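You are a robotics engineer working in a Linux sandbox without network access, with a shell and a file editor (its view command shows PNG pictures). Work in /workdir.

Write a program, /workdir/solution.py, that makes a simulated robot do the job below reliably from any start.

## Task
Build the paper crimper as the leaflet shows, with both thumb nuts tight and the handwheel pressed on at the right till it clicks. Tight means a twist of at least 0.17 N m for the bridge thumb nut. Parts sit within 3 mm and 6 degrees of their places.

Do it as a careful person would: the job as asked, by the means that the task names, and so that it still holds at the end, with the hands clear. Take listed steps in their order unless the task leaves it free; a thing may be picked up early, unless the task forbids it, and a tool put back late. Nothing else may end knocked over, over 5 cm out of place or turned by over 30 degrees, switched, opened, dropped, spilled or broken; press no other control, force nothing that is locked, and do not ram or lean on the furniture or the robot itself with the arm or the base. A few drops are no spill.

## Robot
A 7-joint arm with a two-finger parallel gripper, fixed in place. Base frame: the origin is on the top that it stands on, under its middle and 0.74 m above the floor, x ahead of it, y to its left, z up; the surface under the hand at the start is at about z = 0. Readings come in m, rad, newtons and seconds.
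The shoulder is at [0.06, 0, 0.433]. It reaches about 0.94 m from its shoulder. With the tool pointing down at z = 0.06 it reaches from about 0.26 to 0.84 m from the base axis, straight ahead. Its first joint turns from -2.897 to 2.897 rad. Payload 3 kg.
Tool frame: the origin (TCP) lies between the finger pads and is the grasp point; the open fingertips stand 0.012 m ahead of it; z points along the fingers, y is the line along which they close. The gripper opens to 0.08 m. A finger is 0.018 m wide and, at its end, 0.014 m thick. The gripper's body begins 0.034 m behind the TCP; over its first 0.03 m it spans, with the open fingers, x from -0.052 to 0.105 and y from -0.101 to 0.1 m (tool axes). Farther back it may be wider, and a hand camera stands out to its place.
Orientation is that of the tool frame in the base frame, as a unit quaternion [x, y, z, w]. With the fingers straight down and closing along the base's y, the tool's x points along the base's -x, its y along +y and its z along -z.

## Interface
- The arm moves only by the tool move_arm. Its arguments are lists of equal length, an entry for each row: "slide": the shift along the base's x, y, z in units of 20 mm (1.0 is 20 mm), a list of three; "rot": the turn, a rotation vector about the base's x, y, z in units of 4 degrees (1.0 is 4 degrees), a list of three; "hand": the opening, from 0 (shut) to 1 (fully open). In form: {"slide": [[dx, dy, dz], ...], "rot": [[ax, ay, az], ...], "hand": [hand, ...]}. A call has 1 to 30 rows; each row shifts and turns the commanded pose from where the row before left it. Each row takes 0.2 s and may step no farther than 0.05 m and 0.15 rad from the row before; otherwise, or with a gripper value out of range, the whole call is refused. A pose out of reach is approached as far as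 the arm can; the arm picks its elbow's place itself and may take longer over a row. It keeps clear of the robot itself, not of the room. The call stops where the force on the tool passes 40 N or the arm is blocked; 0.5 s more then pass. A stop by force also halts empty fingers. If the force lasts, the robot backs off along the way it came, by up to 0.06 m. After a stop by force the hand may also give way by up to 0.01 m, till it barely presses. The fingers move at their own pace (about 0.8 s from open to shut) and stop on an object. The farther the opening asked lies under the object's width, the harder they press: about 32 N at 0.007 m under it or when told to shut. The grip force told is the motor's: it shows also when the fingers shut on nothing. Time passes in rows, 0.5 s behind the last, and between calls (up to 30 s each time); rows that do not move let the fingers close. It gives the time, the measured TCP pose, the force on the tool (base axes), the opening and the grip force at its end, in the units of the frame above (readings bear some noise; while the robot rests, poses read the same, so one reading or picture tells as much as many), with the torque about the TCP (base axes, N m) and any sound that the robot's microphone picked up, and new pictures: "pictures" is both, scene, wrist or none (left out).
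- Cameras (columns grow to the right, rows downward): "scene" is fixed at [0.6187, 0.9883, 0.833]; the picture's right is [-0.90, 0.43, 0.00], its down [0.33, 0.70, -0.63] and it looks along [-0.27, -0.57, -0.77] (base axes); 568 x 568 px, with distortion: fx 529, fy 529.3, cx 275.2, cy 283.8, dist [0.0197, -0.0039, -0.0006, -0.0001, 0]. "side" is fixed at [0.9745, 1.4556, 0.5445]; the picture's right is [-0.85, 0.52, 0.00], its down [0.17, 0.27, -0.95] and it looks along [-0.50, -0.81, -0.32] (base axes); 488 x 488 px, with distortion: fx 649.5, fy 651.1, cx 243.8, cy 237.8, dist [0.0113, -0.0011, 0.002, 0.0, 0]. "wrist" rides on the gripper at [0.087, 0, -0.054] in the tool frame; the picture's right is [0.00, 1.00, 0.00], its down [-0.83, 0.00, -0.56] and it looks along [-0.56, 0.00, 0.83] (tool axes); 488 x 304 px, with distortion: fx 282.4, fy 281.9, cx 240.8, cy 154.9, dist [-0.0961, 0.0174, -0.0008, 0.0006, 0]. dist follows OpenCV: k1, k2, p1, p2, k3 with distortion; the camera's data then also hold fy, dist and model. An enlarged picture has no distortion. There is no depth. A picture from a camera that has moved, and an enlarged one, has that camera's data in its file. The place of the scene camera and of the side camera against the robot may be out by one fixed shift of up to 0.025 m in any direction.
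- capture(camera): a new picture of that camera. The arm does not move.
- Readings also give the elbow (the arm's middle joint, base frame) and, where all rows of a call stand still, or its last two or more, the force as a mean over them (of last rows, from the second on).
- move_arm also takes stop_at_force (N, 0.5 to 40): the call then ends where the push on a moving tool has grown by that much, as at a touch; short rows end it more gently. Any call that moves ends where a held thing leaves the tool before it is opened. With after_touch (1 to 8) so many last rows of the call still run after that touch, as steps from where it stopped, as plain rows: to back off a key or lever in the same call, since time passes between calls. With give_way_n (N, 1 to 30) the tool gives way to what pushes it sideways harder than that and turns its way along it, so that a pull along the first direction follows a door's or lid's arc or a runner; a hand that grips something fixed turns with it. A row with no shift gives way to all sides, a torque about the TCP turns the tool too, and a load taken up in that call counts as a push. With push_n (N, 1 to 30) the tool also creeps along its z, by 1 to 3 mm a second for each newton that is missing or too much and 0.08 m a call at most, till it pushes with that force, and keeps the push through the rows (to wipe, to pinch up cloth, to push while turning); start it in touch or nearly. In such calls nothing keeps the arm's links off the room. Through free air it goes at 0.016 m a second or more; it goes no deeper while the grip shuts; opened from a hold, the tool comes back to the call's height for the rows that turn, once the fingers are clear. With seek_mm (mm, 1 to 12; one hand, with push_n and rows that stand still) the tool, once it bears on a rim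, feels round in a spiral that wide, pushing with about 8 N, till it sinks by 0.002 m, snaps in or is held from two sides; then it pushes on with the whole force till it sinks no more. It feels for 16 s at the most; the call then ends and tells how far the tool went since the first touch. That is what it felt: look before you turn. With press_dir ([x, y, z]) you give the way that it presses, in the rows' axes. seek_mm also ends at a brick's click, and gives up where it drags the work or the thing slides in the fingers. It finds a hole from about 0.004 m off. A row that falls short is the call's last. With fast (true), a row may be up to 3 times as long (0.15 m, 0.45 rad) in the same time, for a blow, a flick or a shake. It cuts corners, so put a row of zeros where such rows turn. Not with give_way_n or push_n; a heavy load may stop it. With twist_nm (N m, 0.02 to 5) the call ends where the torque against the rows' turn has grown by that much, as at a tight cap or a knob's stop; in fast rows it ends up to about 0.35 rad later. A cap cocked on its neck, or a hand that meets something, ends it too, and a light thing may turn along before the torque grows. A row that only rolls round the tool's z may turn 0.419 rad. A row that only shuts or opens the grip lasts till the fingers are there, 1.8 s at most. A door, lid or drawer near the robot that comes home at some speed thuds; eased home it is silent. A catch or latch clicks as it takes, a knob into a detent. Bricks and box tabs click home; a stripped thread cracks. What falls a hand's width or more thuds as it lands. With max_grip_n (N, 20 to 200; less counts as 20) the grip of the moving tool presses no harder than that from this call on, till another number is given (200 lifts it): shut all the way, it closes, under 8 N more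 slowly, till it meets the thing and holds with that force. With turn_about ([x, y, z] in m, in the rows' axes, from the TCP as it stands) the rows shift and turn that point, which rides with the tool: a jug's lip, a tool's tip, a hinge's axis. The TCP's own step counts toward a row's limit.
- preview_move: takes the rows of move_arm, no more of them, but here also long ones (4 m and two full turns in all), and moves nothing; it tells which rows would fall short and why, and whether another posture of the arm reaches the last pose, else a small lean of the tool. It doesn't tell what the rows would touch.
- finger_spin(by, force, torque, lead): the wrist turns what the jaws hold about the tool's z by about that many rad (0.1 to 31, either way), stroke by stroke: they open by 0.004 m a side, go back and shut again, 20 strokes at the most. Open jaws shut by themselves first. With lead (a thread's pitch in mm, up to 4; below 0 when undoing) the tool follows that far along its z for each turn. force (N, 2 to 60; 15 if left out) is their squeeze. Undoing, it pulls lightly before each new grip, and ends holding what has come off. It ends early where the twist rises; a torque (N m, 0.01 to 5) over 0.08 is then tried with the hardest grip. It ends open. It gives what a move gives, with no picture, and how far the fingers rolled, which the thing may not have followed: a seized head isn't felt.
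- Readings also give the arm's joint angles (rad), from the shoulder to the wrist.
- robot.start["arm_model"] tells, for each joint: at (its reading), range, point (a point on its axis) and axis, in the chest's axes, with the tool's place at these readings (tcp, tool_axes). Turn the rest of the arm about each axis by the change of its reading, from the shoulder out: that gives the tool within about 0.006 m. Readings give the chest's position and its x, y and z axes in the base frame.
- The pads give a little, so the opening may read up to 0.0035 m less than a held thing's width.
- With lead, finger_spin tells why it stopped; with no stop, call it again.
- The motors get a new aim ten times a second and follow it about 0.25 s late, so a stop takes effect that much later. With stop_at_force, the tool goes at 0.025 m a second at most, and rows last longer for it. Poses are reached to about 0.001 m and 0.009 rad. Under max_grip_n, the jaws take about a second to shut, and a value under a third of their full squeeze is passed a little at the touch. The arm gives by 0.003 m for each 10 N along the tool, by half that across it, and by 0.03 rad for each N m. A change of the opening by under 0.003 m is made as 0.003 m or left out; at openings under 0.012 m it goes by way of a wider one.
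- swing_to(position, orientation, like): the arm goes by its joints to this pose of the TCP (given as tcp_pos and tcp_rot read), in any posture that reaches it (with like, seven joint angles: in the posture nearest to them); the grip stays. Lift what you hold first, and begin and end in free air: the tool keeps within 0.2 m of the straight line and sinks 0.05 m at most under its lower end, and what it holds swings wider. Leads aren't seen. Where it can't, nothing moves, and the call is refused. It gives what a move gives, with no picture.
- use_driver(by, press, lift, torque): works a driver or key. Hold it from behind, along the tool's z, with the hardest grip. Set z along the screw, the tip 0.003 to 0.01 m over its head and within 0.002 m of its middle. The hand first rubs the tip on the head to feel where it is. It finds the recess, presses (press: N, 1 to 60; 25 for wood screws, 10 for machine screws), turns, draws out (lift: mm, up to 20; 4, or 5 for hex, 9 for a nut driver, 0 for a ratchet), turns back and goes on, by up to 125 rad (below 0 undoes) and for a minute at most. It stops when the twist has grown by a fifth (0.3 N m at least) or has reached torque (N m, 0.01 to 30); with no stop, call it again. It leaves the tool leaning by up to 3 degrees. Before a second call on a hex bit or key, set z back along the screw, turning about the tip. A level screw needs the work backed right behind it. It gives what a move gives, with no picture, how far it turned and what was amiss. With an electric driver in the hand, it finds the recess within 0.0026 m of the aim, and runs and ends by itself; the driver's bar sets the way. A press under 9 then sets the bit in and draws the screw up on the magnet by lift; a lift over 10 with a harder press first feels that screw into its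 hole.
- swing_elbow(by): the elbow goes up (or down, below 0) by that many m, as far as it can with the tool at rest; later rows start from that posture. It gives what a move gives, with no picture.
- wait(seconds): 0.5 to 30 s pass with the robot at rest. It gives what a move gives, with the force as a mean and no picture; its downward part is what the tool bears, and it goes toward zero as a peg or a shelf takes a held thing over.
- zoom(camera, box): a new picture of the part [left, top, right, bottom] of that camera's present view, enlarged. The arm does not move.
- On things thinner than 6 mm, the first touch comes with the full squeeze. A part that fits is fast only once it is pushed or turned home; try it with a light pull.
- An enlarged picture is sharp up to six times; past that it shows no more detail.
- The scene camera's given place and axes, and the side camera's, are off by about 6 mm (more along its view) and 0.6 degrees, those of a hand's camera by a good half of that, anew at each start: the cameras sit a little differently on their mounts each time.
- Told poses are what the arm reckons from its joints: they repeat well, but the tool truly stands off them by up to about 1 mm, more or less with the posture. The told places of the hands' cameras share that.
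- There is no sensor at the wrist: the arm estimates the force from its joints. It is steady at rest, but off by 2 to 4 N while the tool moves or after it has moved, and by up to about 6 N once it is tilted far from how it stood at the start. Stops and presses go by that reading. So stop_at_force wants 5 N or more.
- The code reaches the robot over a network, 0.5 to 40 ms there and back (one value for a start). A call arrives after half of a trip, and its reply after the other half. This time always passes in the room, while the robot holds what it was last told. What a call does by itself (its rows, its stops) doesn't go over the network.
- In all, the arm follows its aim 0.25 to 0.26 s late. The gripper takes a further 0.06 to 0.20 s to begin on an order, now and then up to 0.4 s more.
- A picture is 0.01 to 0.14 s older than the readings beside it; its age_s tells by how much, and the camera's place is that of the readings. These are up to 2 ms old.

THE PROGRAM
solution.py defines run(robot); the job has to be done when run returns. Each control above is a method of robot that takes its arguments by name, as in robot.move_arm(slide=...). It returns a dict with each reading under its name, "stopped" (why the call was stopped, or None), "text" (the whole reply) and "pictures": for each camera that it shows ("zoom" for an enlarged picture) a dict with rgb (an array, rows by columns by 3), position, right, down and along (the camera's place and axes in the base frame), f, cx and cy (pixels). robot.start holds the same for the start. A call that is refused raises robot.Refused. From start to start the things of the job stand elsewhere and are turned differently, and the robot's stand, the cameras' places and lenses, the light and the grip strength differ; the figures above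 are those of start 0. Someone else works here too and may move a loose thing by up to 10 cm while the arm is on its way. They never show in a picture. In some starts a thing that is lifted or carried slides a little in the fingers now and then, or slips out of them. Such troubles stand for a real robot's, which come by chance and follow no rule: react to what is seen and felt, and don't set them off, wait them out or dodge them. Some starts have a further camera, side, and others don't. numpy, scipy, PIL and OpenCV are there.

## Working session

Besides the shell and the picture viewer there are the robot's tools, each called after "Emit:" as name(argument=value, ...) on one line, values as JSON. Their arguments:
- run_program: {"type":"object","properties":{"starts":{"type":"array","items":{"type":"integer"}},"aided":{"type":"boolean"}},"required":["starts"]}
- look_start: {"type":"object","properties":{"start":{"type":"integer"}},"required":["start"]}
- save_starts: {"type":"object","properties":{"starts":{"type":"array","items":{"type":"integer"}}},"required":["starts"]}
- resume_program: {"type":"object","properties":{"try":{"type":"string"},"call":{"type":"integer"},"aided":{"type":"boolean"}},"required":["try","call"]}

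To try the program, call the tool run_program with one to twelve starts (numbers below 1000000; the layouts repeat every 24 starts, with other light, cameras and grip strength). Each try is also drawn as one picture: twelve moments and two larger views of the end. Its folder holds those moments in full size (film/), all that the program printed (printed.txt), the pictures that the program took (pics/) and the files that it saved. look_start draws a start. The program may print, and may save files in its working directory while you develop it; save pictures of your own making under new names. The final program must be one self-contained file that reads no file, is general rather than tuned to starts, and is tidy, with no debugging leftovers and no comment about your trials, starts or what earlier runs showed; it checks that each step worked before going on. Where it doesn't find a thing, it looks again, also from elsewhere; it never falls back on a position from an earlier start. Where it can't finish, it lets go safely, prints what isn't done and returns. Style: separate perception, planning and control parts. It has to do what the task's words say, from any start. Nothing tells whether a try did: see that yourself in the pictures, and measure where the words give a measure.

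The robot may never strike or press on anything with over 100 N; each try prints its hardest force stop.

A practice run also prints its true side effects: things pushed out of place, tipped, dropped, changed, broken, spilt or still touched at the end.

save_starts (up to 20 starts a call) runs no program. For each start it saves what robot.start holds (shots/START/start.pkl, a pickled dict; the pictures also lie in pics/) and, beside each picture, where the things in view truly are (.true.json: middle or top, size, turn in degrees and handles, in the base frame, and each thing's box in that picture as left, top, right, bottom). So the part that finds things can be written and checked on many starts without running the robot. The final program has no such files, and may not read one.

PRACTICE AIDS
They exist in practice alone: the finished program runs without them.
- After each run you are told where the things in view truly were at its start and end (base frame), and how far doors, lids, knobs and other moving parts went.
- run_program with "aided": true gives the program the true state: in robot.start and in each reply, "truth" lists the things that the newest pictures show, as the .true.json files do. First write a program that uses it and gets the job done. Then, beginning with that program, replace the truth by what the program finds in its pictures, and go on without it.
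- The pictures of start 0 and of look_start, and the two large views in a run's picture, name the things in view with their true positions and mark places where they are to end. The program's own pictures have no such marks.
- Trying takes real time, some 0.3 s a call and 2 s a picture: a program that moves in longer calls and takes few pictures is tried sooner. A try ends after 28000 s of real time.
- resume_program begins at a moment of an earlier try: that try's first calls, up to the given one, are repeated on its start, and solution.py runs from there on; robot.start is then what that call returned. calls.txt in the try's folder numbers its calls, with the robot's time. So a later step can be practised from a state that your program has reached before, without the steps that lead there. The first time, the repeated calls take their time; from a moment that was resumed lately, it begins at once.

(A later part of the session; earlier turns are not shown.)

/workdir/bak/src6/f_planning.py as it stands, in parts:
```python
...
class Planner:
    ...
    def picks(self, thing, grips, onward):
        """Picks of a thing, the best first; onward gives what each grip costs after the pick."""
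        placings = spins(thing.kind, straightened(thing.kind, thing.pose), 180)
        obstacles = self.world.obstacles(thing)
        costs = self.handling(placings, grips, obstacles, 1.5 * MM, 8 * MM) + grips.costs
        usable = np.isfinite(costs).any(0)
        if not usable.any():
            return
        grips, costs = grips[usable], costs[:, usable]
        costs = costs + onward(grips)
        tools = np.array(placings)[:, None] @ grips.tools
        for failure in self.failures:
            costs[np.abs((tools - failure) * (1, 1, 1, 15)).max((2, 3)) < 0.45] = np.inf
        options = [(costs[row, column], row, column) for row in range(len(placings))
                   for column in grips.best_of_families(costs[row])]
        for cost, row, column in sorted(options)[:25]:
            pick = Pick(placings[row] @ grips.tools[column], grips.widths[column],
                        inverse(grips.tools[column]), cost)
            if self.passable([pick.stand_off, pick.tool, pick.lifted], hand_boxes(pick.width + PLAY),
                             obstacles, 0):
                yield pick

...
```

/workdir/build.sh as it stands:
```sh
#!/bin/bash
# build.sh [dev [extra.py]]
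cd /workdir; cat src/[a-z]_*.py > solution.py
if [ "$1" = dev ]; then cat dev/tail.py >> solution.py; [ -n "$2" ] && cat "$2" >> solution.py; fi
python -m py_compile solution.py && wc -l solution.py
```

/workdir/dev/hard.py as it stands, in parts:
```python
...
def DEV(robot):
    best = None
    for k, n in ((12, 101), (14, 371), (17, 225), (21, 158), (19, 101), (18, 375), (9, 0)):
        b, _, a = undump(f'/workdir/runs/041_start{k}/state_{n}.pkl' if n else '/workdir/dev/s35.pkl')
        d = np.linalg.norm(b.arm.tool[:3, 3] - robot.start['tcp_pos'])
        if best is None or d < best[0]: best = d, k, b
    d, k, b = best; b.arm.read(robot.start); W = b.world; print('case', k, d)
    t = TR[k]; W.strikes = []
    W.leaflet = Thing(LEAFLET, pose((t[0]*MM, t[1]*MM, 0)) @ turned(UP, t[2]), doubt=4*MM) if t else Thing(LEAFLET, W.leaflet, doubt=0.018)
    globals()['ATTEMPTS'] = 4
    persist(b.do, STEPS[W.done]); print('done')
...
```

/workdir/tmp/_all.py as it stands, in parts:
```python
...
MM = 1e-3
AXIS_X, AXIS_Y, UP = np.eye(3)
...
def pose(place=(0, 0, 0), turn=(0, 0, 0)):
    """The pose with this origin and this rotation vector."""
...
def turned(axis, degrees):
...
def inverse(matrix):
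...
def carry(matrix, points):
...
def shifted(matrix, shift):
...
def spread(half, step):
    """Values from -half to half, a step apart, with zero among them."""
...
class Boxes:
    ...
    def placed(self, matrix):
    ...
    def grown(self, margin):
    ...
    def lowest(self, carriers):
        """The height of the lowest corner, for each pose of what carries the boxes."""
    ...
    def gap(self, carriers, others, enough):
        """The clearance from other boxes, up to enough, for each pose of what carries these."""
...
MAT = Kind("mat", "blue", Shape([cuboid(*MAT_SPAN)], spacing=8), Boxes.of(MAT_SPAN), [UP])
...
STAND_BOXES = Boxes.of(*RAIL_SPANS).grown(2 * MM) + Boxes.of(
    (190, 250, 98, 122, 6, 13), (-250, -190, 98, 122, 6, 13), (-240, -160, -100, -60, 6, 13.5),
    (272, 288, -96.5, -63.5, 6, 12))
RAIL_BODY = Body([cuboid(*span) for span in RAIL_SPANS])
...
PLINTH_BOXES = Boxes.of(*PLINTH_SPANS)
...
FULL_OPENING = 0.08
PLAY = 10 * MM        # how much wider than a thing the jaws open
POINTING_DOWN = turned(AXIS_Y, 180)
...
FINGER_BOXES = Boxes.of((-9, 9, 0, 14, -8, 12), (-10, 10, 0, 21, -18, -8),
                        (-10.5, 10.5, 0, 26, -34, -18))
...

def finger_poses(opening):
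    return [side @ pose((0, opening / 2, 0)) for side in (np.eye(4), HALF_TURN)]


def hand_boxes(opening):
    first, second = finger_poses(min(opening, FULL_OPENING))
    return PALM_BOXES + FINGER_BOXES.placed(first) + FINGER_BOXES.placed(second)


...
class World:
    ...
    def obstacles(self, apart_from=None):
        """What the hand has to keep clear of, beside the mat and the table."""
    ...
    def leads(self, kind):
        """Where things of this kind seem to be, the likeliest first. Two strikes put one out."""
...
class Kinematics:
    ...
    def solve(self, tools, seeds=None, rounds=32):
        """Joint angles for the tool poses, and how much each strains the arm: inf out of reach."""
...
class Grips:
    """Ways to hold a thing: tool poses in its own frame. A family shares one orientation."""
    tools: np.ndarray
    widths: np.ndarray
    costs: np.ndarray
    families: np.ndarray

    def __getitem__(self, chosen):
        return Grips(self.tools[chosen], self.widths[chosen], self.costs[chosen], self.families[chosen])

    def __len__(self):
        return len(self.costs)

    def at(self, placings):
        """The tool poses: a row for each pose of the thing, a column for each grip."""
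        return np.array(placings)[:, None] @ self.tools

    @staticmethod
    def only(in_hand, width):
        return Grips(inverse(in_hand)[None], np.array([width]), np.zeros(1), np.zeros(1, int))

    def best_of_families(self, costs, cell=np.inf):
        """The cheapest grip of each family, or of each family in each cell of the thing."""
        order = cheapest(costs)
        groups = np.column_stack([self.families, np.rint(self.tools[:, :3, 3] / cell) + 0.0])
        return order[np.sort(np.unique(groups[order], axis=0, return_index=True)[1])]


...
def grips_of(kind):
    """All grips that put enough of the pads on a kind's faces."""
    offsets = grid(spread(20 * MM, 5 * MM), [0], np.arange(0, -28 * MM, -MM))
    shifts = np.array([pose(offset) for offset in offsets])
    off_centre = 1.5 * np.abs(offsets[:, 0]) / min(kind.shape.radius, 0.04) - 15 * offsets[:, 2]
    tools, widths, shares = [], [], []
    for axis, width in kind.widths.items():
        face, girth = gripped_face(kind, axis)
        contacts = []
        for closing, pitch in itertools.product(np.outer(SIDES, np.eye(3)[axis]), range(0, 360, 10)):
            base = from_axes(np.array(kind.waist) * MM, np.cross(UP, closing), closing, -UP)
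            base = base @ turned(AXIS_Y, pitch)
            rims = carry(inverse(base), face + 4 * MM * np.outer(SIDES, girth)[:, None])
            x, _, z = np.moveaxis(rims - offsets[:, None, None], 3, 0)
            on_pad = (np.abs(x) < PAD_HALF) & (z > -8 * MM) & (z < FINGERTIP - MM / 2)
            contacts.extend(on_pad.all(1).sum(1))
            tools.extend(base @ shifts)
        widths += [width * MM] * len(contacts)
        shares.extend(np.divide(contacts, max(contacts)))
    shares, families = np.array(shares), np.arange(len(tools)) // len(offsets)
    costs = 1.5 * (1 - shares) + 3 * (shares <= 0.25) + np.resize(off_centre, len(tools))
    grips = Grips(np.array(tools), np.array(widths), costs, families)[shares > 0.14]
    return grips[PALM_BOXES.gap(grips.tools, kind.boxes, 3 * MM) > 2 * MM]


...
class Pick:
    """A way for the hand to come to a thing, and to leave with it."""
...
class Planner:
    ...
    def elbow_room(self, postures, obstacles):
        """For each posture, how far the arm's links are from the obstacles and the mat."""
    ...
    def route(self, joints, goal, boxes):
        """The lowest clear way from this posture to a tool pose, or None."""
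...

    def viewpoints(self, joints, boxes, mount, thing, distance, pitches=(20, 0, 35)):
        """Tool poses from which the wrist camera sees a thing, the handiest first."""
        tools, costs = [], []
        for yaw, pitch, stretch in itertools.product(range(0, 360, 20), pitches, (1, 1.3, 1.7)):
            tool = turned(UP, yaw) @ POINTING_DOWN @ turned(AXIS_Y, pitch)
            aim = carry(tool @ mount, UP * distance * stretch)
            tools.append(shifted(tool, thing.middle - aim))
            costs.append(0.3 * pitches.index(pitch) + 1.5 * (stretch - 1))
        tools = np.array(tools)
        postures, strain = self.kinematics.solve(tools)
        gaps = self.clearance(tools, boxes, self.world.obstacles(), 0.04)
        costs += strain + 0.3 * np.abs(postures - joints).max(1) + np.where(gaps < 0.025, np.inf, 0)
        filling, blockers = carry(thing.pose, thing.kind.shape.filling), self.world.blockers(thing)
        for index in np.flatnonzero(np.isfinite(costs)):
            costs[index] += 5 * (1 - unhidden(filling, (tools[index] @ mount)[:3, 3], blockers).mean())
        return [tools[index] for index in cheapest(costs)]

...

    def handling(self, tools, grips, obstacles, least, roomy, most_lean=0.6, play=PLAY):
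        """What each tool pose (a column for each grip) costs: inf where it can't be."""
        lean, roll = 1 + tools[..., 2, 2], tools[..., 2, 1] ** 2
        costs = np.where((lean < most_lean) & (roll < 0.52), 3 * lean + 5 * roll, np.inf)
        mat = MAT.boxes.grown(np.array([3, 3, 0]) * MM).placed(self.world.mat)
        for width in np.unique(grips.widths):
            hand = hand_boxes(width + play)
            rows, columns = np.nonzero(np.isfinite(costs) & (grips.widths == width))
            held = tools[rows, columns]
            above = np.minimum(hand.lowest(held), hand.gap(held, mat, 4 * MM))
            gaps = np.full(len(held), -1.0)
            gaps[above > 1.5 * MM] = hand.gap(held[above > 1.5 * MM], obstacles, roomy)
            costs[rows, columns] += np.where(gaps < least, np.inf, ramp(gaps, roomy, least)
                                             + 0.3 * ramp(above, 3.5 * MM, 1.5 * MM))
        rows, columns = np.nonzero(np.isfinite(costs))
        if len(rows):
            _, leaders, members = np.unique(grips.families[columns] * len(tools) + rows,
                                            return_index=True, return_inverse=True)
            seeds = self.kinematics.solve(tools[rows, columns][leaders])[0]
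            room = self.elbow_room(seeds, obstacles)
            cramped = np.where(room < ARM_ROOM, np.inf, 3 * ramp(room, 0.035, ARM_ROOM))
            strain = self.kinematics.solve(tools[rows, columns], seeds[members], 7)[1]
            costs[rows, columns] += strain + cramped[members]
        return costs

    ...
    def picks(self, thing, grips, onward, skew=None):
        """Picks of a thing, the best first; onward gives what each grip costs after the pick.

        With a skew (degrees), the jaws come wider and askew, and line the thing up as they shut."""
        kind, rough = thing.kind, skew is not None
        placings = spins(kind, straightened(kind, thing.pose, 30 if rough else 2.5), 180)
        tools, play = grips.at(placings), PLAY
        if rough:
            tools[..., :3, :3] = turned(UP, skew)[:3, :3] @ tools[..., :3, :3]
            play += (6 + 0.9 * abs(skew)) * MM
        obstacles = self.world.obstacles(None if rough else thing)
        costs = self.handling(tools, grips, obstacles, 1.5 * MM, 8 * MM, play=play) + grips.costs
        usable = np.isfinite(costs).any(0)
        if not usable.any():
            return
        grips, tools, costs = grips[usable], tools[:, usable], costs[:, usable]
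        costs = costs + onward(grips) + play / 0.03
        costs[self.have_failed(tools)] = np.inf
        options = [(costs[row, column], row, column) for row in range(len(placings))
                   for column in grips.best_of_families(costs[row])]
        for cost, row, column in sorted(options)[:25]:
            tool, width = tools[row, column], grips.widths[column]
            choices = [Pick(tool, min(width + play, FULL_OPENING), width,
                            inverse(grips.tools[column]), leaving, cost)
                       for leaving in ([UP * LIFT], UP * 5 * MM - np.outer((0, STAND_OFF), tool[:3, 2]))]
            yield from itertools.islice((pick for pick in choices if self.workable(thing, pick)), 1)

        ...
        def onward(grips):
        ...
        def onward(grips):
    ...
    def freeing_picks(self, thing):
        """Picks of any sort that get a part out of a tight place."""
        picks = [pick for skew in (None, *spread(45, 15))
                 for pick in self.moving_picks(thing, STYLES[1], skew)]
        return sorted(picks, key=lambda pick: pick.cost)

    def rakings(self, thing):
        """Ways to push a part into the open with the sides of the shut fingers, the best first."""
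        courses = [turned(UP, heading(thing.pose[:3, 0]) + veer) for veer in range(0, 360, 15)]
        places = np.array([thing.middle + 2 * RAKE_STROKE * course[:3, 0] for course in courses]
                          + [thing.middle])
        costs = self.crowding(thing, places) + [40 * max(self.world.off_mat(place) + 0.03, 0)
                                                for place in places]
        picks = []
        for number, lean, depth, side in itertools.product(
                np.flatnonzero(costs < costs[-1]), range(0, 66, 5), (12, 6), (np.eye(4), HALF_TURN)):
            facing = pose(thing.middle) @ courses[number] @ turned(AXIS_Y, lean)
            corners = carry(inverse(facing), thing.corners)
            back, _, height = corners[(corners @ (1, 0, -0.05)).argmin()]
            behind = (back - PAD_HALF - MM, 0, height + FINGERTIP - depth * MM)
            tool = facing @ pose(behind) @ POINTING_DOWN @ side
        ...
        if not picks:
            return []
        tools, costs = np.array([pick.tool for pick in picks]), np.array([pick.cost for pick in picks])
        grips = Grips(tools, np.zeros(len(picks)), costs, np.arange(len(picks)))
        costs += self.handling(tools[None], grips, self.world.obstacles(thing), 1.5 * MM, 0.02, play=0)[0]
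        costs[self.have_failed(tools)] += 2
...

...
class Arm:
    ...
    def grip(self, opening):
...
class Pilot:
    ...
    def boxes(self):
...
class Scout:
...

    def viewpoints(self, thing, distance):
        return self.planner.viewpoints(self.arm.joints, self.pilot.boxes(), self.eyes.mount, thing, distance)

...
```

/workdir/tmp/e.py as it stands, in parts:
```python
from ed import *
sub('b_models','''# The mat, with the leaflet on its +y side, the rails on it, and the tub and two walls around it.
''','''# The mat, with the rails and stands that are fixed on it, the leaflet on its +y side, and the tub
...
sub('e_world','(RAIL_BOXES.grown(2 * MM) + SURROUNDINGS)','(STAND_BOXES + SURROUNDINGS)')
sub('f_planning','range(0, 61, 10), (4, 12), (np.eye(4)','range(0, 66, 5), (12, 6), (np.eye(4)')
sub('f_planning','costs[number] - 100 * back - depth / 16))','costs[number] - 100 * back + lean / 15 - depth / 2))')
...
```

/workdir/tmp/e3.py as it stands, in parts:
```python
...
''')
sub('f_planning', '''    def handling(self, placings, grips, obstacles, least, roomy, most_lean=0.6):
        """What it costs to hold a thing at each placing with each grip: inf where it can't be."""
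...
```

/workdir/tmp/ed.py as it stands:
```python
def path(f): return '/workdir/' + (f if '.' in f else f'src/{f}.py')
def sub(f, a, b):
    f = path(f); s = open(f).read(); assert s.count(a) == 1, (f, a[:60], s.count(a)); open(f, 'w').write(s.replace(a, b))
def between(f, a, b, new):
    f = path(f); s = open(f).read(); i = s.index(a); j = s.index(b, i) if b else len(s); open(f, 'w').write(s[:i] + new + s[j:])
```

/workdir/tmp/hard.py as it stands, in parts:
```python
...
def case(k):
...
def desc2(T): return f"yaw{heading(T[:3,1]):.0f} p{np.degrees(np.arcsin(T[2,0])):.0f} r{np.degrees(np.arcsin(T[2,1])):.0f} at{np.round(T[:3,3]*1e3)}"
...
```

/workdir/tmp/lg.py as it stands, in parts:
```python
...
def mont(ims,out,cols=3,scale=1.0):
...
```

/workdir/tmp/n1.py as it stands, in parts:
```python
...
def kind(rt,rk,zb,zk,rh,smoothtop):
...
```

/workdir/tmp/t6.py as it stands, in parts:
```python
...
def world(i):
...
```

```bash
cd /workdir; d=$(ls -d runs/* | tail -1); grep -v "^  #" $d/dev.txt | cut -c1-200; cd tmp; python - <<EOF
from dv import *
fs=sorted(glob.glob('../$d/pics/*.png'),key=lambda f:int(f.split('/')[-1].split('_')[0]))[-5:]; print(fs)
def fitim(i):
    o=np.zeros((500,500,3),np.uint8); k=min(500/i.shape[1],500/i.shape[0]); r=cv2.resize(np.ascontiguousarray(i),None,fx=k,fy=k); o[:r.shape[0],:r.shape[1]]=r[:500,:500]; return (255*(o/255)**.7).astype(np.uint8)
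mont([fitim(cv2.imread(f)[...,::-1]) for f in (fs[1],fs[3],fs[4])],'a.png',3)
EOF
```

```text
resumed do
p50 r0 [ 0.1943 -0.0885  0.0163]
-22 [ 0.2002 -0.1043  0.03  ] [0. 0. 0.] [0. 0. 0.] [0. 0. 0.]
-20 [ 0.2001 -0.1025  0.0292] [ 0.3  0.5 -0.1] [ 0.05 -0.06 -0.04] [0.4 0.3 0.3]
-18 [ 0.199  -0.1013  0.028 ] [ 0.6 -0.2  0.4] [ 0.04 -0.03 -0.02] [-0.4  0.6  0.2]
-16 [ 0.1981 -0.1001  0.027 ] [ 0.8 -0.5  0.3] [ 0.02 -0.07 -0.01] [-0.7  0.5  0.4]
-14 [ 0.1981 -0.0989  0.0249] [ 1.2 -0.7  0.6] [-0.06 -0.14  0.06] [-1.1  0.9  0.6]
-12 [ 0.1967 -0.0972  0.0238] [ 1.5 -1.   0.1] [-0.05 -0.05 -0.03] [-1.3  0.6  1.1]
-10 [ 0.1974 -0.0954  0.0237] [ 3.2 -2.2 -2.5] [-0.15 -0.29  0.  ] [-2.1 -0.6  4. ]
-8 [ 0.1971 -0.0954  0.0227] [ 6.  -0.9 -7.9] [-0.09 -0.69 -0.07] [-0.1 -2.2  9.7]
-6 [ 0.1972 -0.0953  0.0226] [ 11.3  -0.5 -15.3] [ 0.13 -1.31 -0.14] [ 0.9 -4.  18.6]
calls 25 sim 277.6 cpu 5 wall 23
['../runs/047_start21/pics/207_scene.png', '../runs/047_start21/pics/208_zoom.png', '../runs/047_start21/pics/209_side.png', '../runs/047_start21/pics/210_zoom.png', '../runs/047_start21/pics/211_wrist.png']
```

View /workdir/tmp/a.png

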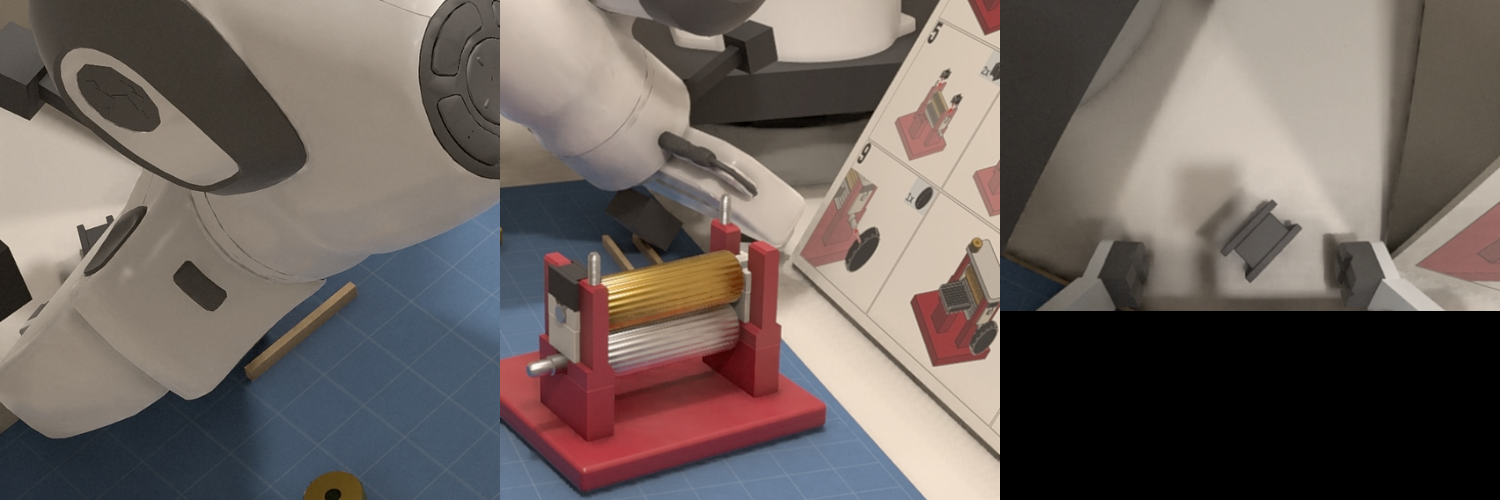

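```bash
cd /workdir/tmp; python - <<'EOF'
from ed import *
sub('b_models','(190, 250, 98, 122, 6, 13), (-250, -190, 98, 122, 6, 13), (-240, -160, -100, -60, 6, 13.5),\n    (272, 288, -96.5, -63.5, 6, 12))','(190, 250, 98, 122, 6, 15), (-250, -190, 98, 122, 6, 15), (-240, -160, -100, -60, 6, 15),\n    (272, 288, -96.5, -63.5, 6, 14))')
EOF
cat > bf21.py <<'EOF'
from hard import *
b,W,P,step,th=case(21); ob=W.obstacles(th); own=th.kind.boxes.placed(th.pose); mat=MAT.boxes.grown(np.array([3,3,0])*MM).placed(W.mat)
hand=hand_boxes(.05); R=[]
for yaw in np.arange(-10,70,5):
  for p in np.arange(20,60,5):
    for r in (0,5,-5,10,-10):
      O=turned(UP,yaw-90)@POINTING_DOWN@turned(AXIS_Y,p)@turned(AXIS_X,r); fwd=turned(UP,yaw+90)[:3,0]; lat=turned(UP,yaw)[:3,0]
      low=FINGER_BOXES.placed(pose()).lowest(O[None])[0]
      # lowest corner of the fingertip sits at tipz, s beyond the block's middle
      c=carry(O,np.array([-.009,0,.012]))
      for tipz in (.003,.006,.009):
        for s in (-.005,0,.005):
          for l in (-.01,0,.01):
            R.append((shifted(O,th.middle*(1,1,0)+UP*tipz+fwd*s+lat*l-c),yaw,p,r,tipz,s,l))
T=np.array([r[0] for r in R]); print(len(T), desc2(T[0]))
g=np.concatenate([np.minimum(np.minimum(hand.gap(c,ob,.02),hand.gap(c,mat,.02)+.002),hand.lowest(c)+.006) for c in np.array_split(T,30)])
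k=np.flatnonzero(g>.002); q,s=P.kinematics.solve(T[k]); room=P.elbow_room(q,ob); ok=np.isfinite(s)&(room>.007); k,s,room=k[ok],s[ok],room[ok]
g2=np.array([hand.gap(np.array([T[i]@pose((0,0,-d)) for d in np.arange(0,.061,.005)]),ob,.02).min() for i in k])
seen=set()
for j in np.argsort(-np.minimum(g[k],g2)):
    i=k[j]; key=R[i][1:4]
    if key in seen: continue
    seen.add(key); print(desc2(T[i]),R[i][4:],f'gap{g[i]*1e3:.1f} way{g2[j]*1e3:.1f} plinth{hand.gap(T[i:i+1],PLINTH_BOXES,.03)[0]*1e3:.1f} s{s[j]:.1f} room{room[j]*1e3:.0f}')
    if len(seen)>24: break
EOF
python bf21.py
```

```text
17280 yaw-10 p20 r0 at[189. -78.  17.]
yaw33 p45 r7 at[194. -93.  24.] (0.009, -0.005, -0.01) gap9.4 way9.4 plinth11.6 s0.3 room71
yaw31 p50 r3 at[191. -89.  24.] (0.009, 0, -0.01) gap8.1 way8.1 plinth8.1 s0.1 room83
yaw27 p50 r6 at[199. -83.  23.] (0.009, 0, 0) gap8.1 way8.1 plinth8.1 s0.2 room80
yaw32 p50 r6 at[188. -86.  23.] (0.009, 0.005, -0.01) gap8.1 way8.1 plinth8.6 s0.2 room79
yaw34 p40 r8 at[193. -92.  24.] (0.009, -0.005, -0.01) gap7.9 way7.9 plinth7.9 s0.5 room51
yaw26 p50 r3 at[202. -87.  24.] (0.009, -0.005, 0) gap7.7 way7.7 plinth7.7 s0.1 room85
yaw28 p45 r7 at[193. -92.  24.] (0.009, -0.005, -0.01) gap7.6 way7.6 plinth7.6 s0.3 room66
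yaw31 p45 r4 at[194. -92.  24.] (0.009, -0.005, -0.01) gap7.6 way7.6 plinth7.6 s0.3 room69
yaw30 p50 r0 at[194. -92.  24.] (0.009, -0.005, -0.01) gap6.4 way6.4 plinth7.7 s0.1 room87
yaw25 p50 r0 at[202. -87.  21.] (0.006, -0.005, 0) gap6.2 way6.2 plinth6.4 s0.1 room86
yaw38 p45 r7 at[195. -93.  24.] (0.009, -0.005, -0.01) gap6.0 way6.0 plinth15.7 s0.2 room75
yaw26 p45 r4 at[201. -86.  18.] (0.003, -0.005, 0) gap5.8 way5.8 plinth5.8 s0.3 room66
yaw22 p50 r6 at[201. -88.  23.] (0.009, -0.005, 0) gap5.7 way5.7 plinth7.6 s0.2 room80
yaw37 p50 r6 at[196. -94.  23.] (0.009, -0.005, -0.01) gap5.7 way5.7 plinth18.8 s0.1 room94
yaw36 p50 r3 at[195. -93.  24.] (0.009, -0.005, -0.01) gap5.2 way5.2 plinth15.0 s0.1 room92
yaw29 p50 r-3 at[194. -91.  21.] (0.006, -0.005, -0.01) gap4.7 way4.7 plinth6.4 s0.1 room88
yaw21 p50 r3 at[201. -87.  21.] (0.006, -0.005, 0) gap4.5 way4.5 plinth6.1 s0.2 room80
yaw30 p45 r0 at[193. -91.  21.] (0.006, -0.005, -0.01) gap4.4 way4.4 plinth5.6 s0.3 room69
yaw25 p55 r0 at[200. -84.  23.] (0.009, 0, 0) gap4.2 way5.0 plinth5.4 s0.1 room91
yaw32 p40 r4 at[193. -91.  21.] (0.006, -0.005, -0.01) gap4.0 way4.0 plinth5.4 s0.5 room49
yaw30 p55 r0 at[190. -84.  23.] (0.009, 0.005, -0.01) gap4.0 way4.0 plinth5.8 s0.1 room90
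yaw25 p45 r0 at[202. -86.  18.] (0.003, -0.005, 0) gap3.8 way3.8 plinth3.8 s0.3 room67
yaw24 p50 r-3 at[202. -87.  18.] (0.003, -0.005, 0) gap3.5 way4.4 plinth5.2 s0.1 room87
yaw23 p45 r7 at[192. -92.  18.] (0.003, -0.005, -0.01) gap3.5 way3.5 plinth3.5 s0.3 room60
yaw29 p40 r8 at[192. -91.  24.] (0.009, -0.005, -0.01) gap3.4 way3.4 plinth3.4 s0.5 room46
```

```bash
cd /workdir/tmp; python - <<'EOF'
from ed import *
sub('f_planning','(None, *spread(45, 15))','(None, *spread(45, 5))')
EOF
(W="free" python hard.py 21 12 > h1.txt & W=free python hard.py 17 9 > h2.txt; wait); cat h1.txt h2.txt
```

```text
== 21 black pressure block [199. -79.   8.] [-0. -0.  1.]
free 2s
    yaw20 p50 r0 at[192. -93.  20.] w16/73 skew45 out[ 16. -43.  44.] c10.1 gap1.5 plinth4.3 route 11
== 12 gold top roller [197. 172.  24.] [0. 0. 1.]
free 7s
    yaw159 p40 r0 at[197. 199.  25.] w28/62 skew20 out[ 0.  0. 25.] c4.0 gap7.4 plinth7.4 route 11
    yaw154 p40 r0 at[197. 199.  25.] w28/66 skew25 out[ 0.  0. 25.] c4.0 gap11.7 plinth11.7 route 11
    yaw149 p40 r0 at[197. 199.  25.] w28/71 skew30 out[ 0.  0. 25.] c4.2 gap12.2 plinth16.0 route 10
    yaw144 p40 r0 at[197. 199.  25.] w28/76 skew35 out[ 0.  0. 25.] c4.3 gap11.5 plinth20.2 route 10
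    yaw-31 p-30 r-0 at[197. 199.  31.] w28/71 skew30 out[ 0.  0. 25.] c4.3 gap8.7 plinth8.7 route 11
    yaw149 p30 r0 at[197. 199.  31.] w28/71 skew30 out[ 0.  0. 25.] c4.3 gap8.7 plinth8.7 route 11
    yaw164 p40 r0 at[197. 199.  25.] w28/57 skew15 out[11. 37. 51.] c4.4 gap3.8 plinth3.8 route 11
    yaw-46 p-30 r-0 at[197. 174.  27.] w28/80 skew45 out[ 0.  0. 25.] c4.4 gap3.1 plinth3.1 route 11
== 17 black pressure block [157. 310.  10.] [-0.29 -0.18  0.94]
free 15s
    yaw127 p10 r-0 at[158. 311.  21.] w16/50 skew28 out[ 0.  0. 25.] c2.6 gap7.4 plinth26.4 route 11
    yaw122 p10 r-0 at[158. 311.  21.] w16/54 skew32 out[ 0.  0. 25.] c2.6 gap11.5 plinth30.0 route 11
    yaw132 p20 r-0 at[159. 313.  23.] w16/46 skew25 out[ 0.  0. 25.] c2.6 gap9.5 plinth30.0 route 11
    yaw127 p20 r-0 at[159. 313.  23.] w16/50 skew28 out[ 0.  0. 25.] c2.8 gap15.1 plinth30.0 route 11
    yaw117 p10 r-0 at[158. 311.  21.] w16/59 skew36 out[ 0.  0. 25.] c2.8 gap9.2 plinth30.0 route 11
    yaw-53 p-10 r0 at[158. 311.  21.] w16/50 skew28 out[ 0.  0. 25.] c2.9 gap7.4 plinth30.0 route 11
    yaw122 p20 r-0 at[159. 313.  23.] w16/54 skew32 out[ 0.  0. 25.] c3.0 gap20.0 plinth30.0 route 11
    yaw-58 p-10 r0 at[158. 311.  21.] w16/54 skew32 out[ 0.  0. 25.] c3.0 gap13.1 plinth30.0 route 11
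== 9 silver drive roller [169. -28.  24.] [-0.  0.  1.]
free 3s
```

```bash
cd /workdir/tmp; cat > e.py <<'EOF'
from ed import *
sub('f_planning','''    widths: np.ndarray
    costs: np.ndarray
    families: np.ndarray

    def __getitem__(self, chosen):
        return Grips(self.tools[chosen], self.widths[chosen], self.costs[chosen], self.families[chosen])
''','''    widths: np.ndarray        # of the thing
    openings: np.ndarray      # of the jaws, before they shut and after they let go
    costs: np.ndarray
    families: np.ndarray

    def __getitem__(self, chosen):
        return Grips(*[values[chosen] for values in vars(self).values()])
''')
sub('f_planning','''        return Grips(inverse(in_hand)[None], np.array([width]), np.zeros(1), np.zeros(1, int))''',
'''        return Grips(*[np.array([value]) for value in (inverse(in_hand), width, width + PLAY, 0, 0)])''')
sub('f_planning','''    grips = Grips(np.array(tools), np.array(widths), costs, families)[shares > 0.14]''',
'''    grips = Grips(np.array(tools), np.array(widths), np.add(widths, PLAY), costs, families)
    grips = grips[shares > 0.14]''')
sub('f_planning','most_lean=0.6, play=PLAY):','most_lean=0.6):')
sub('f_planning','''        for width in np.unique(grips.widths):
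            hand = hand_boxes(width + play)
            rows, columns = np.nonzero(np.isfinite(costs) & (grips.widths == width))''','''        for opening in np.unique(grips.openings):
            hand = hand_boxes(opening)
            rows, columns = np.nonzero(np.isfinite(costs) & (grips.openings == opening))''')
sub('f_planning','''        tools, play = grips.at(placings), PLAY
        if rough:
            tools[..., :3, :3] = turned(UP, skew)[:3, :3] @ tools[..., :3, :3]
            play += (6 + 0.9 * abs(skew)) * MM
''','''        tools = grips.at(placings)
        if rough:
            tools[..., :3, :3] = turned(UP, skew)[:3, :3] @ tools[..., :3, :3]
            play, widest = (6 + 0.9 * abs(skew)) * MM, min(2 * kind.shape.radius + PLAY, FULL_OPENING)
            grips = replace(grips, openings=np.minimum(grips.openings + play, widest),
                            costs=grips.costs + play / 0.03)
''')
sub('f_planning','1.5 * MM, 8 * MM, play=play) + grips.costs','1.5 * MM, 8 * MM) + grips.costs')
sub('f_planning','costs = costs + onward(grips) + play / 0.03','costs = costs + onward(grips)')
sub('f_planning','''            tool, width = tools[row, column], grips.widths[column]
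            choices = [Pick(tool, min(width + play, FULL_OPENING), width,
                            inverse(grips.tools[column]), leaving, cost)
''','''            tool, grip = tools[row, column], grips[column]
            choices = [Pick(tool, grip.openings, grip.widths, inverse(grip.tools), leaving, cost)
''')
sub('f_planning','''        grips = Grips(tools, np.zeros(len(picks)), costs, np.arange(len(picks)))
        costs += self.handling(tools[None], grips, self.world.obstacles(thing), 1.5 * MM, 0.02, play=0)[0]''',
'''        grips = Grips(tools, *np.zeros((3, len(picks))), np.arange(len(picks)))
        costs += self.handling(tools[None], grips, self.world.obstacles(thing), 1.5 * MM, 0.02)[0]''')
sub('b_models','finger_poses(min(opening, FULL_OPENING))','finger_poses(opening)')
EOF
python e.py; grep -n "hand_boxes(" ../src/*.py; (W="free" python hard.py 21 > h1.txt & W=free python hard.py 17  > h2.txt; wait); cat h1.txt h2.txt
```

```text
../src/b_models.py:349:def hand_boxes(opening):
../src/f_planning.py:301:        roomy = hand_boxes(FULL_OPENING).gap(tools, self.world.obstacles(), 0.1) > 0.06
../src/f_planning.py:329:            hand = hand_boxes(opening)
../src/f_planning.py:369:            [pick.stand_off, pick.tool, *pick.way_out], hand_boxes(pick.opening), others, 0)
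../src/f_planning.py:424:            if self.passable(way, hand_boxes(width), self.world.obstacles(), least):
../src/g_control.py:107:        hand = hand_boxes(max(self.arm.opening, self.arm.asked))
== 21 black pressure block [199. -79.   8.] [-0. -0.  1.]
free 2s
    yaw25 p50 r0 at[201. -81.  17.] w28/46 skew40 out[ 19. -42.  44.] c6.6 gap3.2 plinth3.7 route 11
    yaw30 p50 r0 at[207. -83.  22.] w28/46 skew35 out[ 0.  0. 25.] c9.6 gap1.7 plinth8.0 route 11
== 17 black pressure block [157. 310.  10.] [-0.29 -0.18  0.94]
free 13s
    yaw127 p10 r-0 at[158. 311.  21.] w16/46 skew28 out[ 0.  0. 25.] c2.2 gap7.4 plinth26.4 route 11
    yaw132 p20 r-0 at[159. 313.  23.] w16/46 skew25 out[ 0.  0. 25.] c2.3 gap9.5 plinth30.0 route 11
    yaw122 p10 r-0 at[158. 311.  21.] w16/46 skew32 out[ 0.  0. 25.] c2.3 gap11.5 plinth30.0 route 11
    yaw127 p20 r-0 at[159. 313.  23.] w16/46 skew28 out[ 0.  0. 25.] c2.5 gap15.1 plinth30.0 route 11
    yaw117 p10 r-0 at[158. 311.  21.] w16/46 skew36 out[ 0.  0. 25.] c2.5 gap9.2 plinth30.0 route 11
    yaw-53 p-10 r0 at[158. 311.  21.] w16/46 skew28 out[ 0.  0. 25.] c2.6 gap7.4 plinth30.0 route 11
    yaw122 p20 r-0 at[159. 313.  23.] w16/46 skew32 out[ 0.  0. 25.] c2.6 gap20.0 plinth30.0 route 11
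    yaw-58 p-10 r0 at[158. 311.  21.] w16/46 skew32 out[ 0.  0. 25.] c2.7 gap13.1 plinth30.0 route 11
```

```bash
cd /workdir/tmp; cat > q.py <<'EOF'
from hard import *
b,W,P,step,th=case(9); S=b.scout
print(W.leads(th.kind)[0] is th, W.done, b.offered, S.world is W, W.stray)
V=S.viewpoints(th,0.2); print(len(V))
for t in V[:8]: print(desc2(t), P.route(b.arm.joints,t,b.pilot.boxes()) is not None)
print(desc2(b.arm.tool), b.arm.joints)
EOF
python q.py; head -c 1500 ../runs/043_start9/calls.txt | sed -n '22,32p'
```

```text
True 0 False True None
0
yaw70 p35 r-0 at[211. -57. 123.] [-1.314  0.279  0.761  2.972 -0.483  0.646  0.326]
22 40.7 s zoom
23 72.7 s swing_to
24 72.8 s zoom
25 77.2 s swing_to
26 77.2 s capture
27 77.2 s zoom
28 77.3 s zoom
29 77.3 s zoom
30 77.3 s zoom
31 77.4 s zoom
32 77.4 s zoom
```

```bash
cd /workdir/tmp; python - <<'EOF'
from ed import *
sub('f_planning','thing, distance, pitches=(20, 0, 35)):','thing, distance):')
sub('f_planning','''        tools, costs = [], []
        for yaw, pitch, stretch in''','''        pitches, tools, costs = {20: 0, 0: 0.3, 35: 0.6, 50: 2, -15: 2}, [], []
        for yaw, pitch, stretch in''')
sub('f_planning','0.3 * pitches.index(pitch) + ','pitches[pitch] + ')
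EOF
python q.py; cd ..; sed -i "s/'ATTEMPTS'\] = 4/'ATTEMPTS'] = 3/" dev/hard.py; ./build.sh dev dev/hard.py
```

```text
True 0 False True None
23
yaw50 p50 r0 at[223. -72. 113.] True
yaw70 p50 r0 at[235. -51. 113.] True
yaw90 p50 r0 at[239. -27. 113.] True
yaw110 p50 r0 at[235.  -3. 113.] True
yaw70 p50 r0 at[251. -57. 171.] True
yaw50 p50 r0 at[236. -83. 171.] True
yaw90 p50 r0 at[256. -28. 171.] True
yaw130 p50 r0 at[223.  18. 113.] True
yaw70 p35 r-0 at[211. -57. 123.] [-1.314  0.279  0.761  2.972 -0.483  0.646  0.326]
2841 solution.py
```

Emit:
resume_program(try="041_start21", call=158)

```text
start 21: the program ran to its end; ended at 396 s after 86 calls; force stops 0; side effects: none; picture: runs/048_start21/film.png
truly, at the start (base frame, m): paper crimper frame middle [0.437, -0.227, 0.064], turned -75.0 degrees; silver drive roller middle [0.676, -0.164, 0.024], turned -100.0 degrees; gold top roller middle [0.228, -0.173, 0.024], turned -87.0 degrees; white bearing block middle [0.172, -0.303, 0.02], turned -114.0 degrees; black pressure block middle [0.199, -0.08, 0.008], turned -25.0 degrees; white bearing block middle [0.568, -0.151, 0.02], turned -35.0 degrees; black pressure block middle [0.804, -0.205, 0.014], turned -94.0 degrees; silver bridge middle [0.252, -0.363, 0.017], turned 1.0 degrees; black feed plate middle [0.627, -0.253, 0.019], turned 18.0 degrees; bridge thumb nut middle [0.18, -0.265, 0.012], turned 1.0 degrees; bridge thumb nut middle [0.785, -0.336, 0.012], turned 69.0 degrees; black handwheel middle [0.728, -0.353, 0.034], turned 179.0 degrees; blue project board middle [0.45, -0.279, 0.011], turned 1.0 degrees
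truly, at the end (base frame, m): paper crimper frame middle [0.437, -0.227, 0.064], turned -75.0 degrees; silver drive roller middle [0.456, -0.231, 0.056], turned 15.0 degrees; gold top roller middle [0.454, -0.222, 0.084], turned 14.0 degrees; white bearing block middle [0.441, -0.173, 0.076], turned -75.0 degrees; black pressure block middle [0.441, -0.173, 0.098], turned 104.0 degrees; white bearing block middle [0.467, -0.273, 0.076], turned -76.0 degrees; black pressure block middle [0.467, -0.273, 0.098], turned -76.0 degrees; silver bridge middle [0.252, -0.363, 0.017], turned 1.0 degrees; black feed plate middle [0.627, -0.253, 0.019], turned 18.0 degrees; bridge thumb nut middle [0.18, -0.265, 0.012], turned 1.0 degrees; bridge thumb nut middle [0.784, -0.336, 0.012], turned 69.0 degrees; black handwheel middle [0.728, -0.353, 0.034], turned 179.0 degrees; blue project board middle [0.45, -0.279, 0.011], turned 1.0 degrees; paper crimper leaflet middle [0.457, 0.033, 0.133], turned 3.0 degrees
case 21 0.00037416573867738264
Setback: the jaws didn't get round the black pressure block.
Setback: the black pressure block can't be gripped.
done
calls 86 sim 395.7 cpu 59 wall 138
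```

Emit:
resume_program(try="035_start9", call=24)

```text
start 9: the program ran to its end; ended at 275 s after 123 calls; force stops 0; side effects: none; picture: runs/049_start9/film.png
truly, at the start (base frame, m): paper crimper frame middle [0.242, -0.256, 0.064], turned -167.0 degrees; silver drive roller middle [0.17, -0.028, 0.024], turned -11.0 degrees; gold top roller middle [0.174, -0.476, 0.024], turned 1.0 degrees; white bearing block middle [0.442, -0.376, 0.02], turned -149.0 degrees; black pressure block middle [0.301, -0.577, 0.014], turned 119.0 degrees; white bearing block middle [0.187, -0.139, 0.02], turned -128.0 degrees; black pressure block middle [0.359, 0.112, 0.014], turned 81.0 degrees; silver bridge middle [0.364, -0.454, 0.017], turned 91.0 degrees; black feed plate middle [0.403, -0.194, 0.019], turned 37.0 degrees; bridge thumb nut middle [0.292, -0.532, 0.012], turned -155.0 degrees; bridge thumb nut middle [0.301, 0.028, 0.012], turned -140.0 degrees; black handwheel middle [0.359, 0.022, 0.034], turned -91.0 degrees; paper crimper leaflet middle [-0.035, -0.367, 0.133], turned 94.0 degrees; blue project board middle [0.282, -0.255, 0.011], turned 91.0 degrees
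truly, at the end (base frame, m): paper crimper frame middle [0.242, -0.256, 0.064], turned -167.0 degrees; silver drive roller middle [0.238, -0.275, 0.056], turned -76.0 degrees; gold top roller middle [0.174, -0.476, 0.024], turned 3.0 degrees; white bearing block middle [0.442, -0.376, 0.02], turned -149.0 degrees; black pressure block middle [0.301, -0.577, 0.014], turned 119.0 degrees; white bearing block middle [0.187, -0.139, 0.02], turned -128.0 degrees; black pressure block middle [0.359, 0.112, 0.014], turned 81.0 degrees; silver bridge middle [0.364, -0.454, 0.017], turned 91.0 degrees; black feed plate middle [0.403, -0.194, 0.019], turned 37.0 degrees; bridge thumb nut middle [0.292, -0.532, 0.012], turned -155.0 degrees; bridge thumb nut middle [0.301, 0.028, 0.012], turned -140.0 degrees; black handwheel middle [0.359, 0.022, 0.034], turned -91.0 degrees; blue project board middle [0.282, -0.254, 0.011], turned 91.0 degrees; paper crimper leaflet middle [-0.035, -0.367, 0.133], turned 94.0 degrees
case 9 0.0005099019513592767
Setback: the silver drive roller can't be made out well enough.
done
calls 123 sim 274.5 cpu 66 wall 213
```

```bash
cd /workdir; for d in $(ls -d runs/* | tail -2); do echo == $d; grep -v "\] loose\|preview_move" $d/dev.txt | cut -c1-190 | head -45; done
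```

```text
== runs/048_start21
case 21 0.00037416573867738264
#0 t0 do ===== 5 black pressure block
  #4 ID0 black pressure block q0.93 up[ 0. -0.  1.] hd155 
#9 t268 take black pressure block p50 r0 w28 [-5.  8.] c6.6
  #12 move_arm {'stop_at_force': 9} z0.0173 f[-1.9, 0.2, 1.4] w0.046  row 8: the force on the tool changed by as 
Setback: the jaws didn't get round the black pressure block.
#14 t276 do ===== 5 black pressure block
#14 t276 survey 
  #26 ID1 black pressure block q0.91 up[ 0. -0.  1.] hd155 
#26 rake
#26 raked False [ 0.233 -0.119  0.074]
Setback: the black pressure block can't be gripped.
#26 t299 do ===== 5 black pressure block
#26 t299 survey 
  #38 ID2 black pressure block q0.94 up[ 0. -0.  1.] hd155 
#43 t332 take black pressure block p50 r0 w28 [-5.  8.] c6.6
#49 t344 put_down 
  #50 [14] held block q0.46 (s0.45 c0.91 v1.00 e32) d-4.5 0.2 2.9 0.0 -4.5 0.1
  #54 [15] held block q0.49 (s0.44 c0.90 v1.00 e36) d-12.3 -0.9 7.7 0.4 -3.7 -0.5
  #61 ID3 black pressure block q0.95 up[0. 0. 1.] hd162 
#66 t366 take black pressure block p-0 r-0 w16 [ 0. 14.] c1.3
  #76 [21] frame frame q0.64 (s0.75 c0.62 v0.93 e644) d0.0 0.3 -0.1 0.1 -0.0 -0.0
  #77 [22] held block q0.94 (s0.89 c1.00 v0.80 e61) d0.3 0.2 0.8 -0.0 -0.7 0.0
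  #79 [23] held block q0.93 (s0.89 c1.00 v0.77 e56) d0.0 0.1 0.2 -0.1 -0.2 -0.1
  #80 [24] frame frame q0.62 (s0.73 c0.61 v0.86 e579) d-0.2 -0.0 0.0 0.0 -0.0 0.0
#81 t387 enter 
  #82 move_arm {'stop_at_force': 14} z0.1194 f[-1.8, 0.1, 1.0] w0.0148  row 12: the force on the tool changed by a 
  #83 move_arm {'push_n': 10, 'seek_mm': 4, 'press_dir': [0.0014515323508860316, 0.0021925955430733223, -0.9999965427833327]} z0.1128 f[-2.8, -1.0, 1.4] w0.0148  row 3: it sank and bears aga
  #86 [25] seated block q0.93 (s0.90 c0.93 v0.78 e65) d-0.6 0.4 0.0 -1.0 -0.5 -0.1
done
calls 86 sim 395.7 cpu 59 wall 138
== runs/049_start9
case 9 0.0005099019513592767
#0 t0 do ===== 0 silver drive roller
  calib wrist [-1.35 -0.94 -1.61  0.21  0.21 -0.  ] scene [ -2.4  11.1 -13.5   0.3  -0.2   0.3] frame [ 242.1 -255.1   64.8] -167.0
  #4 ID0 silver drive roller q0.77 up[0. 0. 1.] hd90 
#4 rake
  #7 cannot go on p50 r0 [ 0.155 -0.027  0.039] True would fall short: row 1 (row 1: the arm would meet the robot's body; short by 0.038 m and 0.0 rad; another posture of the arm reaches the
  #11 cannot go on p55 r0 [ 0.156 -0.027  0.04 ] True would fall short: row 1 (row 1: the arm would meet the robot's body; short by 0.022 m and 0.0 rad; another posture of the arm reaches th
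  #15 cannot go on p60 r0 [ 0.157 -0.027  0.04 ] True would fall short: row 1 (row 1: the arm would meet the robot's body; short by 0.009 m and 0.0 rad; another posture of the arm reaches th
  #19 cannot go on p50 r0 [ 0.16  -0.027  0.043] True would fall short: row 1 (row 1: the arm would meet the robot's body; short by 0.031 m and 0.0 rad; another posture of the arm reaches th
  #23 cannot go on p55 r0 [ 0.161 -0.027  0.043] True would fall short: row 1 (row 1: the arm would meet the robot's body; short by 0.016 m and 0.0 rad; another posture of the arm reaches th
  #32 cannot go on p50 r0 [ 0.156 -0.027  0.043] True would fall short: row 1 (row 1: the arm would meet the robot's body; short by 0.035 m and 0.0 rad; another posture of the arm reaches th
  #36 cannot go on p55 r0 [ 0.157 -0.027  0.044] True would fall short: row 1 (row 1: the arm would meet the robot's body; short by 0.022 m and 0.0 rad; another posture of the arm reaches th
  #40 cannot go on p60 r0 [ 0.158 -0.027  0.044] True would fall short: row 1 (row 1: the arm would meet the robot's body; short by 0.008 m and 0.0 rad; another posture of the arm reaches th
#50 raked True [ 0.216 -0.028  0.08 ]
#50 t134 survey 
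  #61 ID1 silver drive roller q0.75 up[-0. -0.  1.] hd90 
Setback: the silver drive roller can't be made out well enough.
#75 t185 do ===== 0 silver drive roller
  calib wrist [-1.35 -0.94 -1.61  0.21  0.21 -0.  ] scene [ -2.4  11.1 -13.5   0.3  -0.2   0.3] frame [ 242.1 -255.1   64.8] -167.0
  #78 ID2 silver drive roller q0.69 up[0. 0. 1.] hd90 
#82 t198 take silver drive roller p30 r0 w28 [-0.  4.] c4.1
#88 t208 put_down 
  #89 [20] held roller q0.72 (s0.60 c1.00 v0.64 e81) d-0.2 -0.2 -0.1 0.1 -0.7 0.2
  #93 [21] held roller q0.73 (s0.61 c0.99 v0.69 e87) d-0.3 0.4 -0.0 0.0 -1.3 0.3
  #99 ID3 silver drive roller q0.74 up[0. 0. 1.] hd150 
#103 t229 take silver drive roller p-0 r-0 w28 [-10.   6.] c1.2
  #113 [26] frame frame q0.89 (s0.83 c0.95 v0.67 e493) d0.4 0.0 0.1 0.0 0.0 0.1
  #114 [27] held roller q0.69 (s0.51 c0.97 v0.76 e87) d-0.0 0.0 -0.2 -0.0 0.3 0.6
  #116 [28] held roller q0.70 (s0.59 c0.81 v0.62 e82) d0.0 -0.2 0.0 -0.0 -0.0 0.1
  #117 [29] frame frame q0.81 (s0.84 c0.73 v0.54 e359) d0.2 -0.1 -0.1 0.0 -0.0 -0.2
#118 t250 enter 
  #120 move_arm {'push_n': 10, 'seek_mm': 4, 'press_dir': [-7.183274253214485e-05, 0.0006446212562994329, -0.9999997896517243]} z0.0627 f[-0.1, 6.0, 7.2] w0.0276  None the tool went since th
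  #123 [30] seated roller q0.68 (s0.55 c0.86 v0.83 e102) d0.0 -0.0 0.2 0.7 -1.1 0.4
done
calls 123 sim 274.5 cpu 66 wall 213
```

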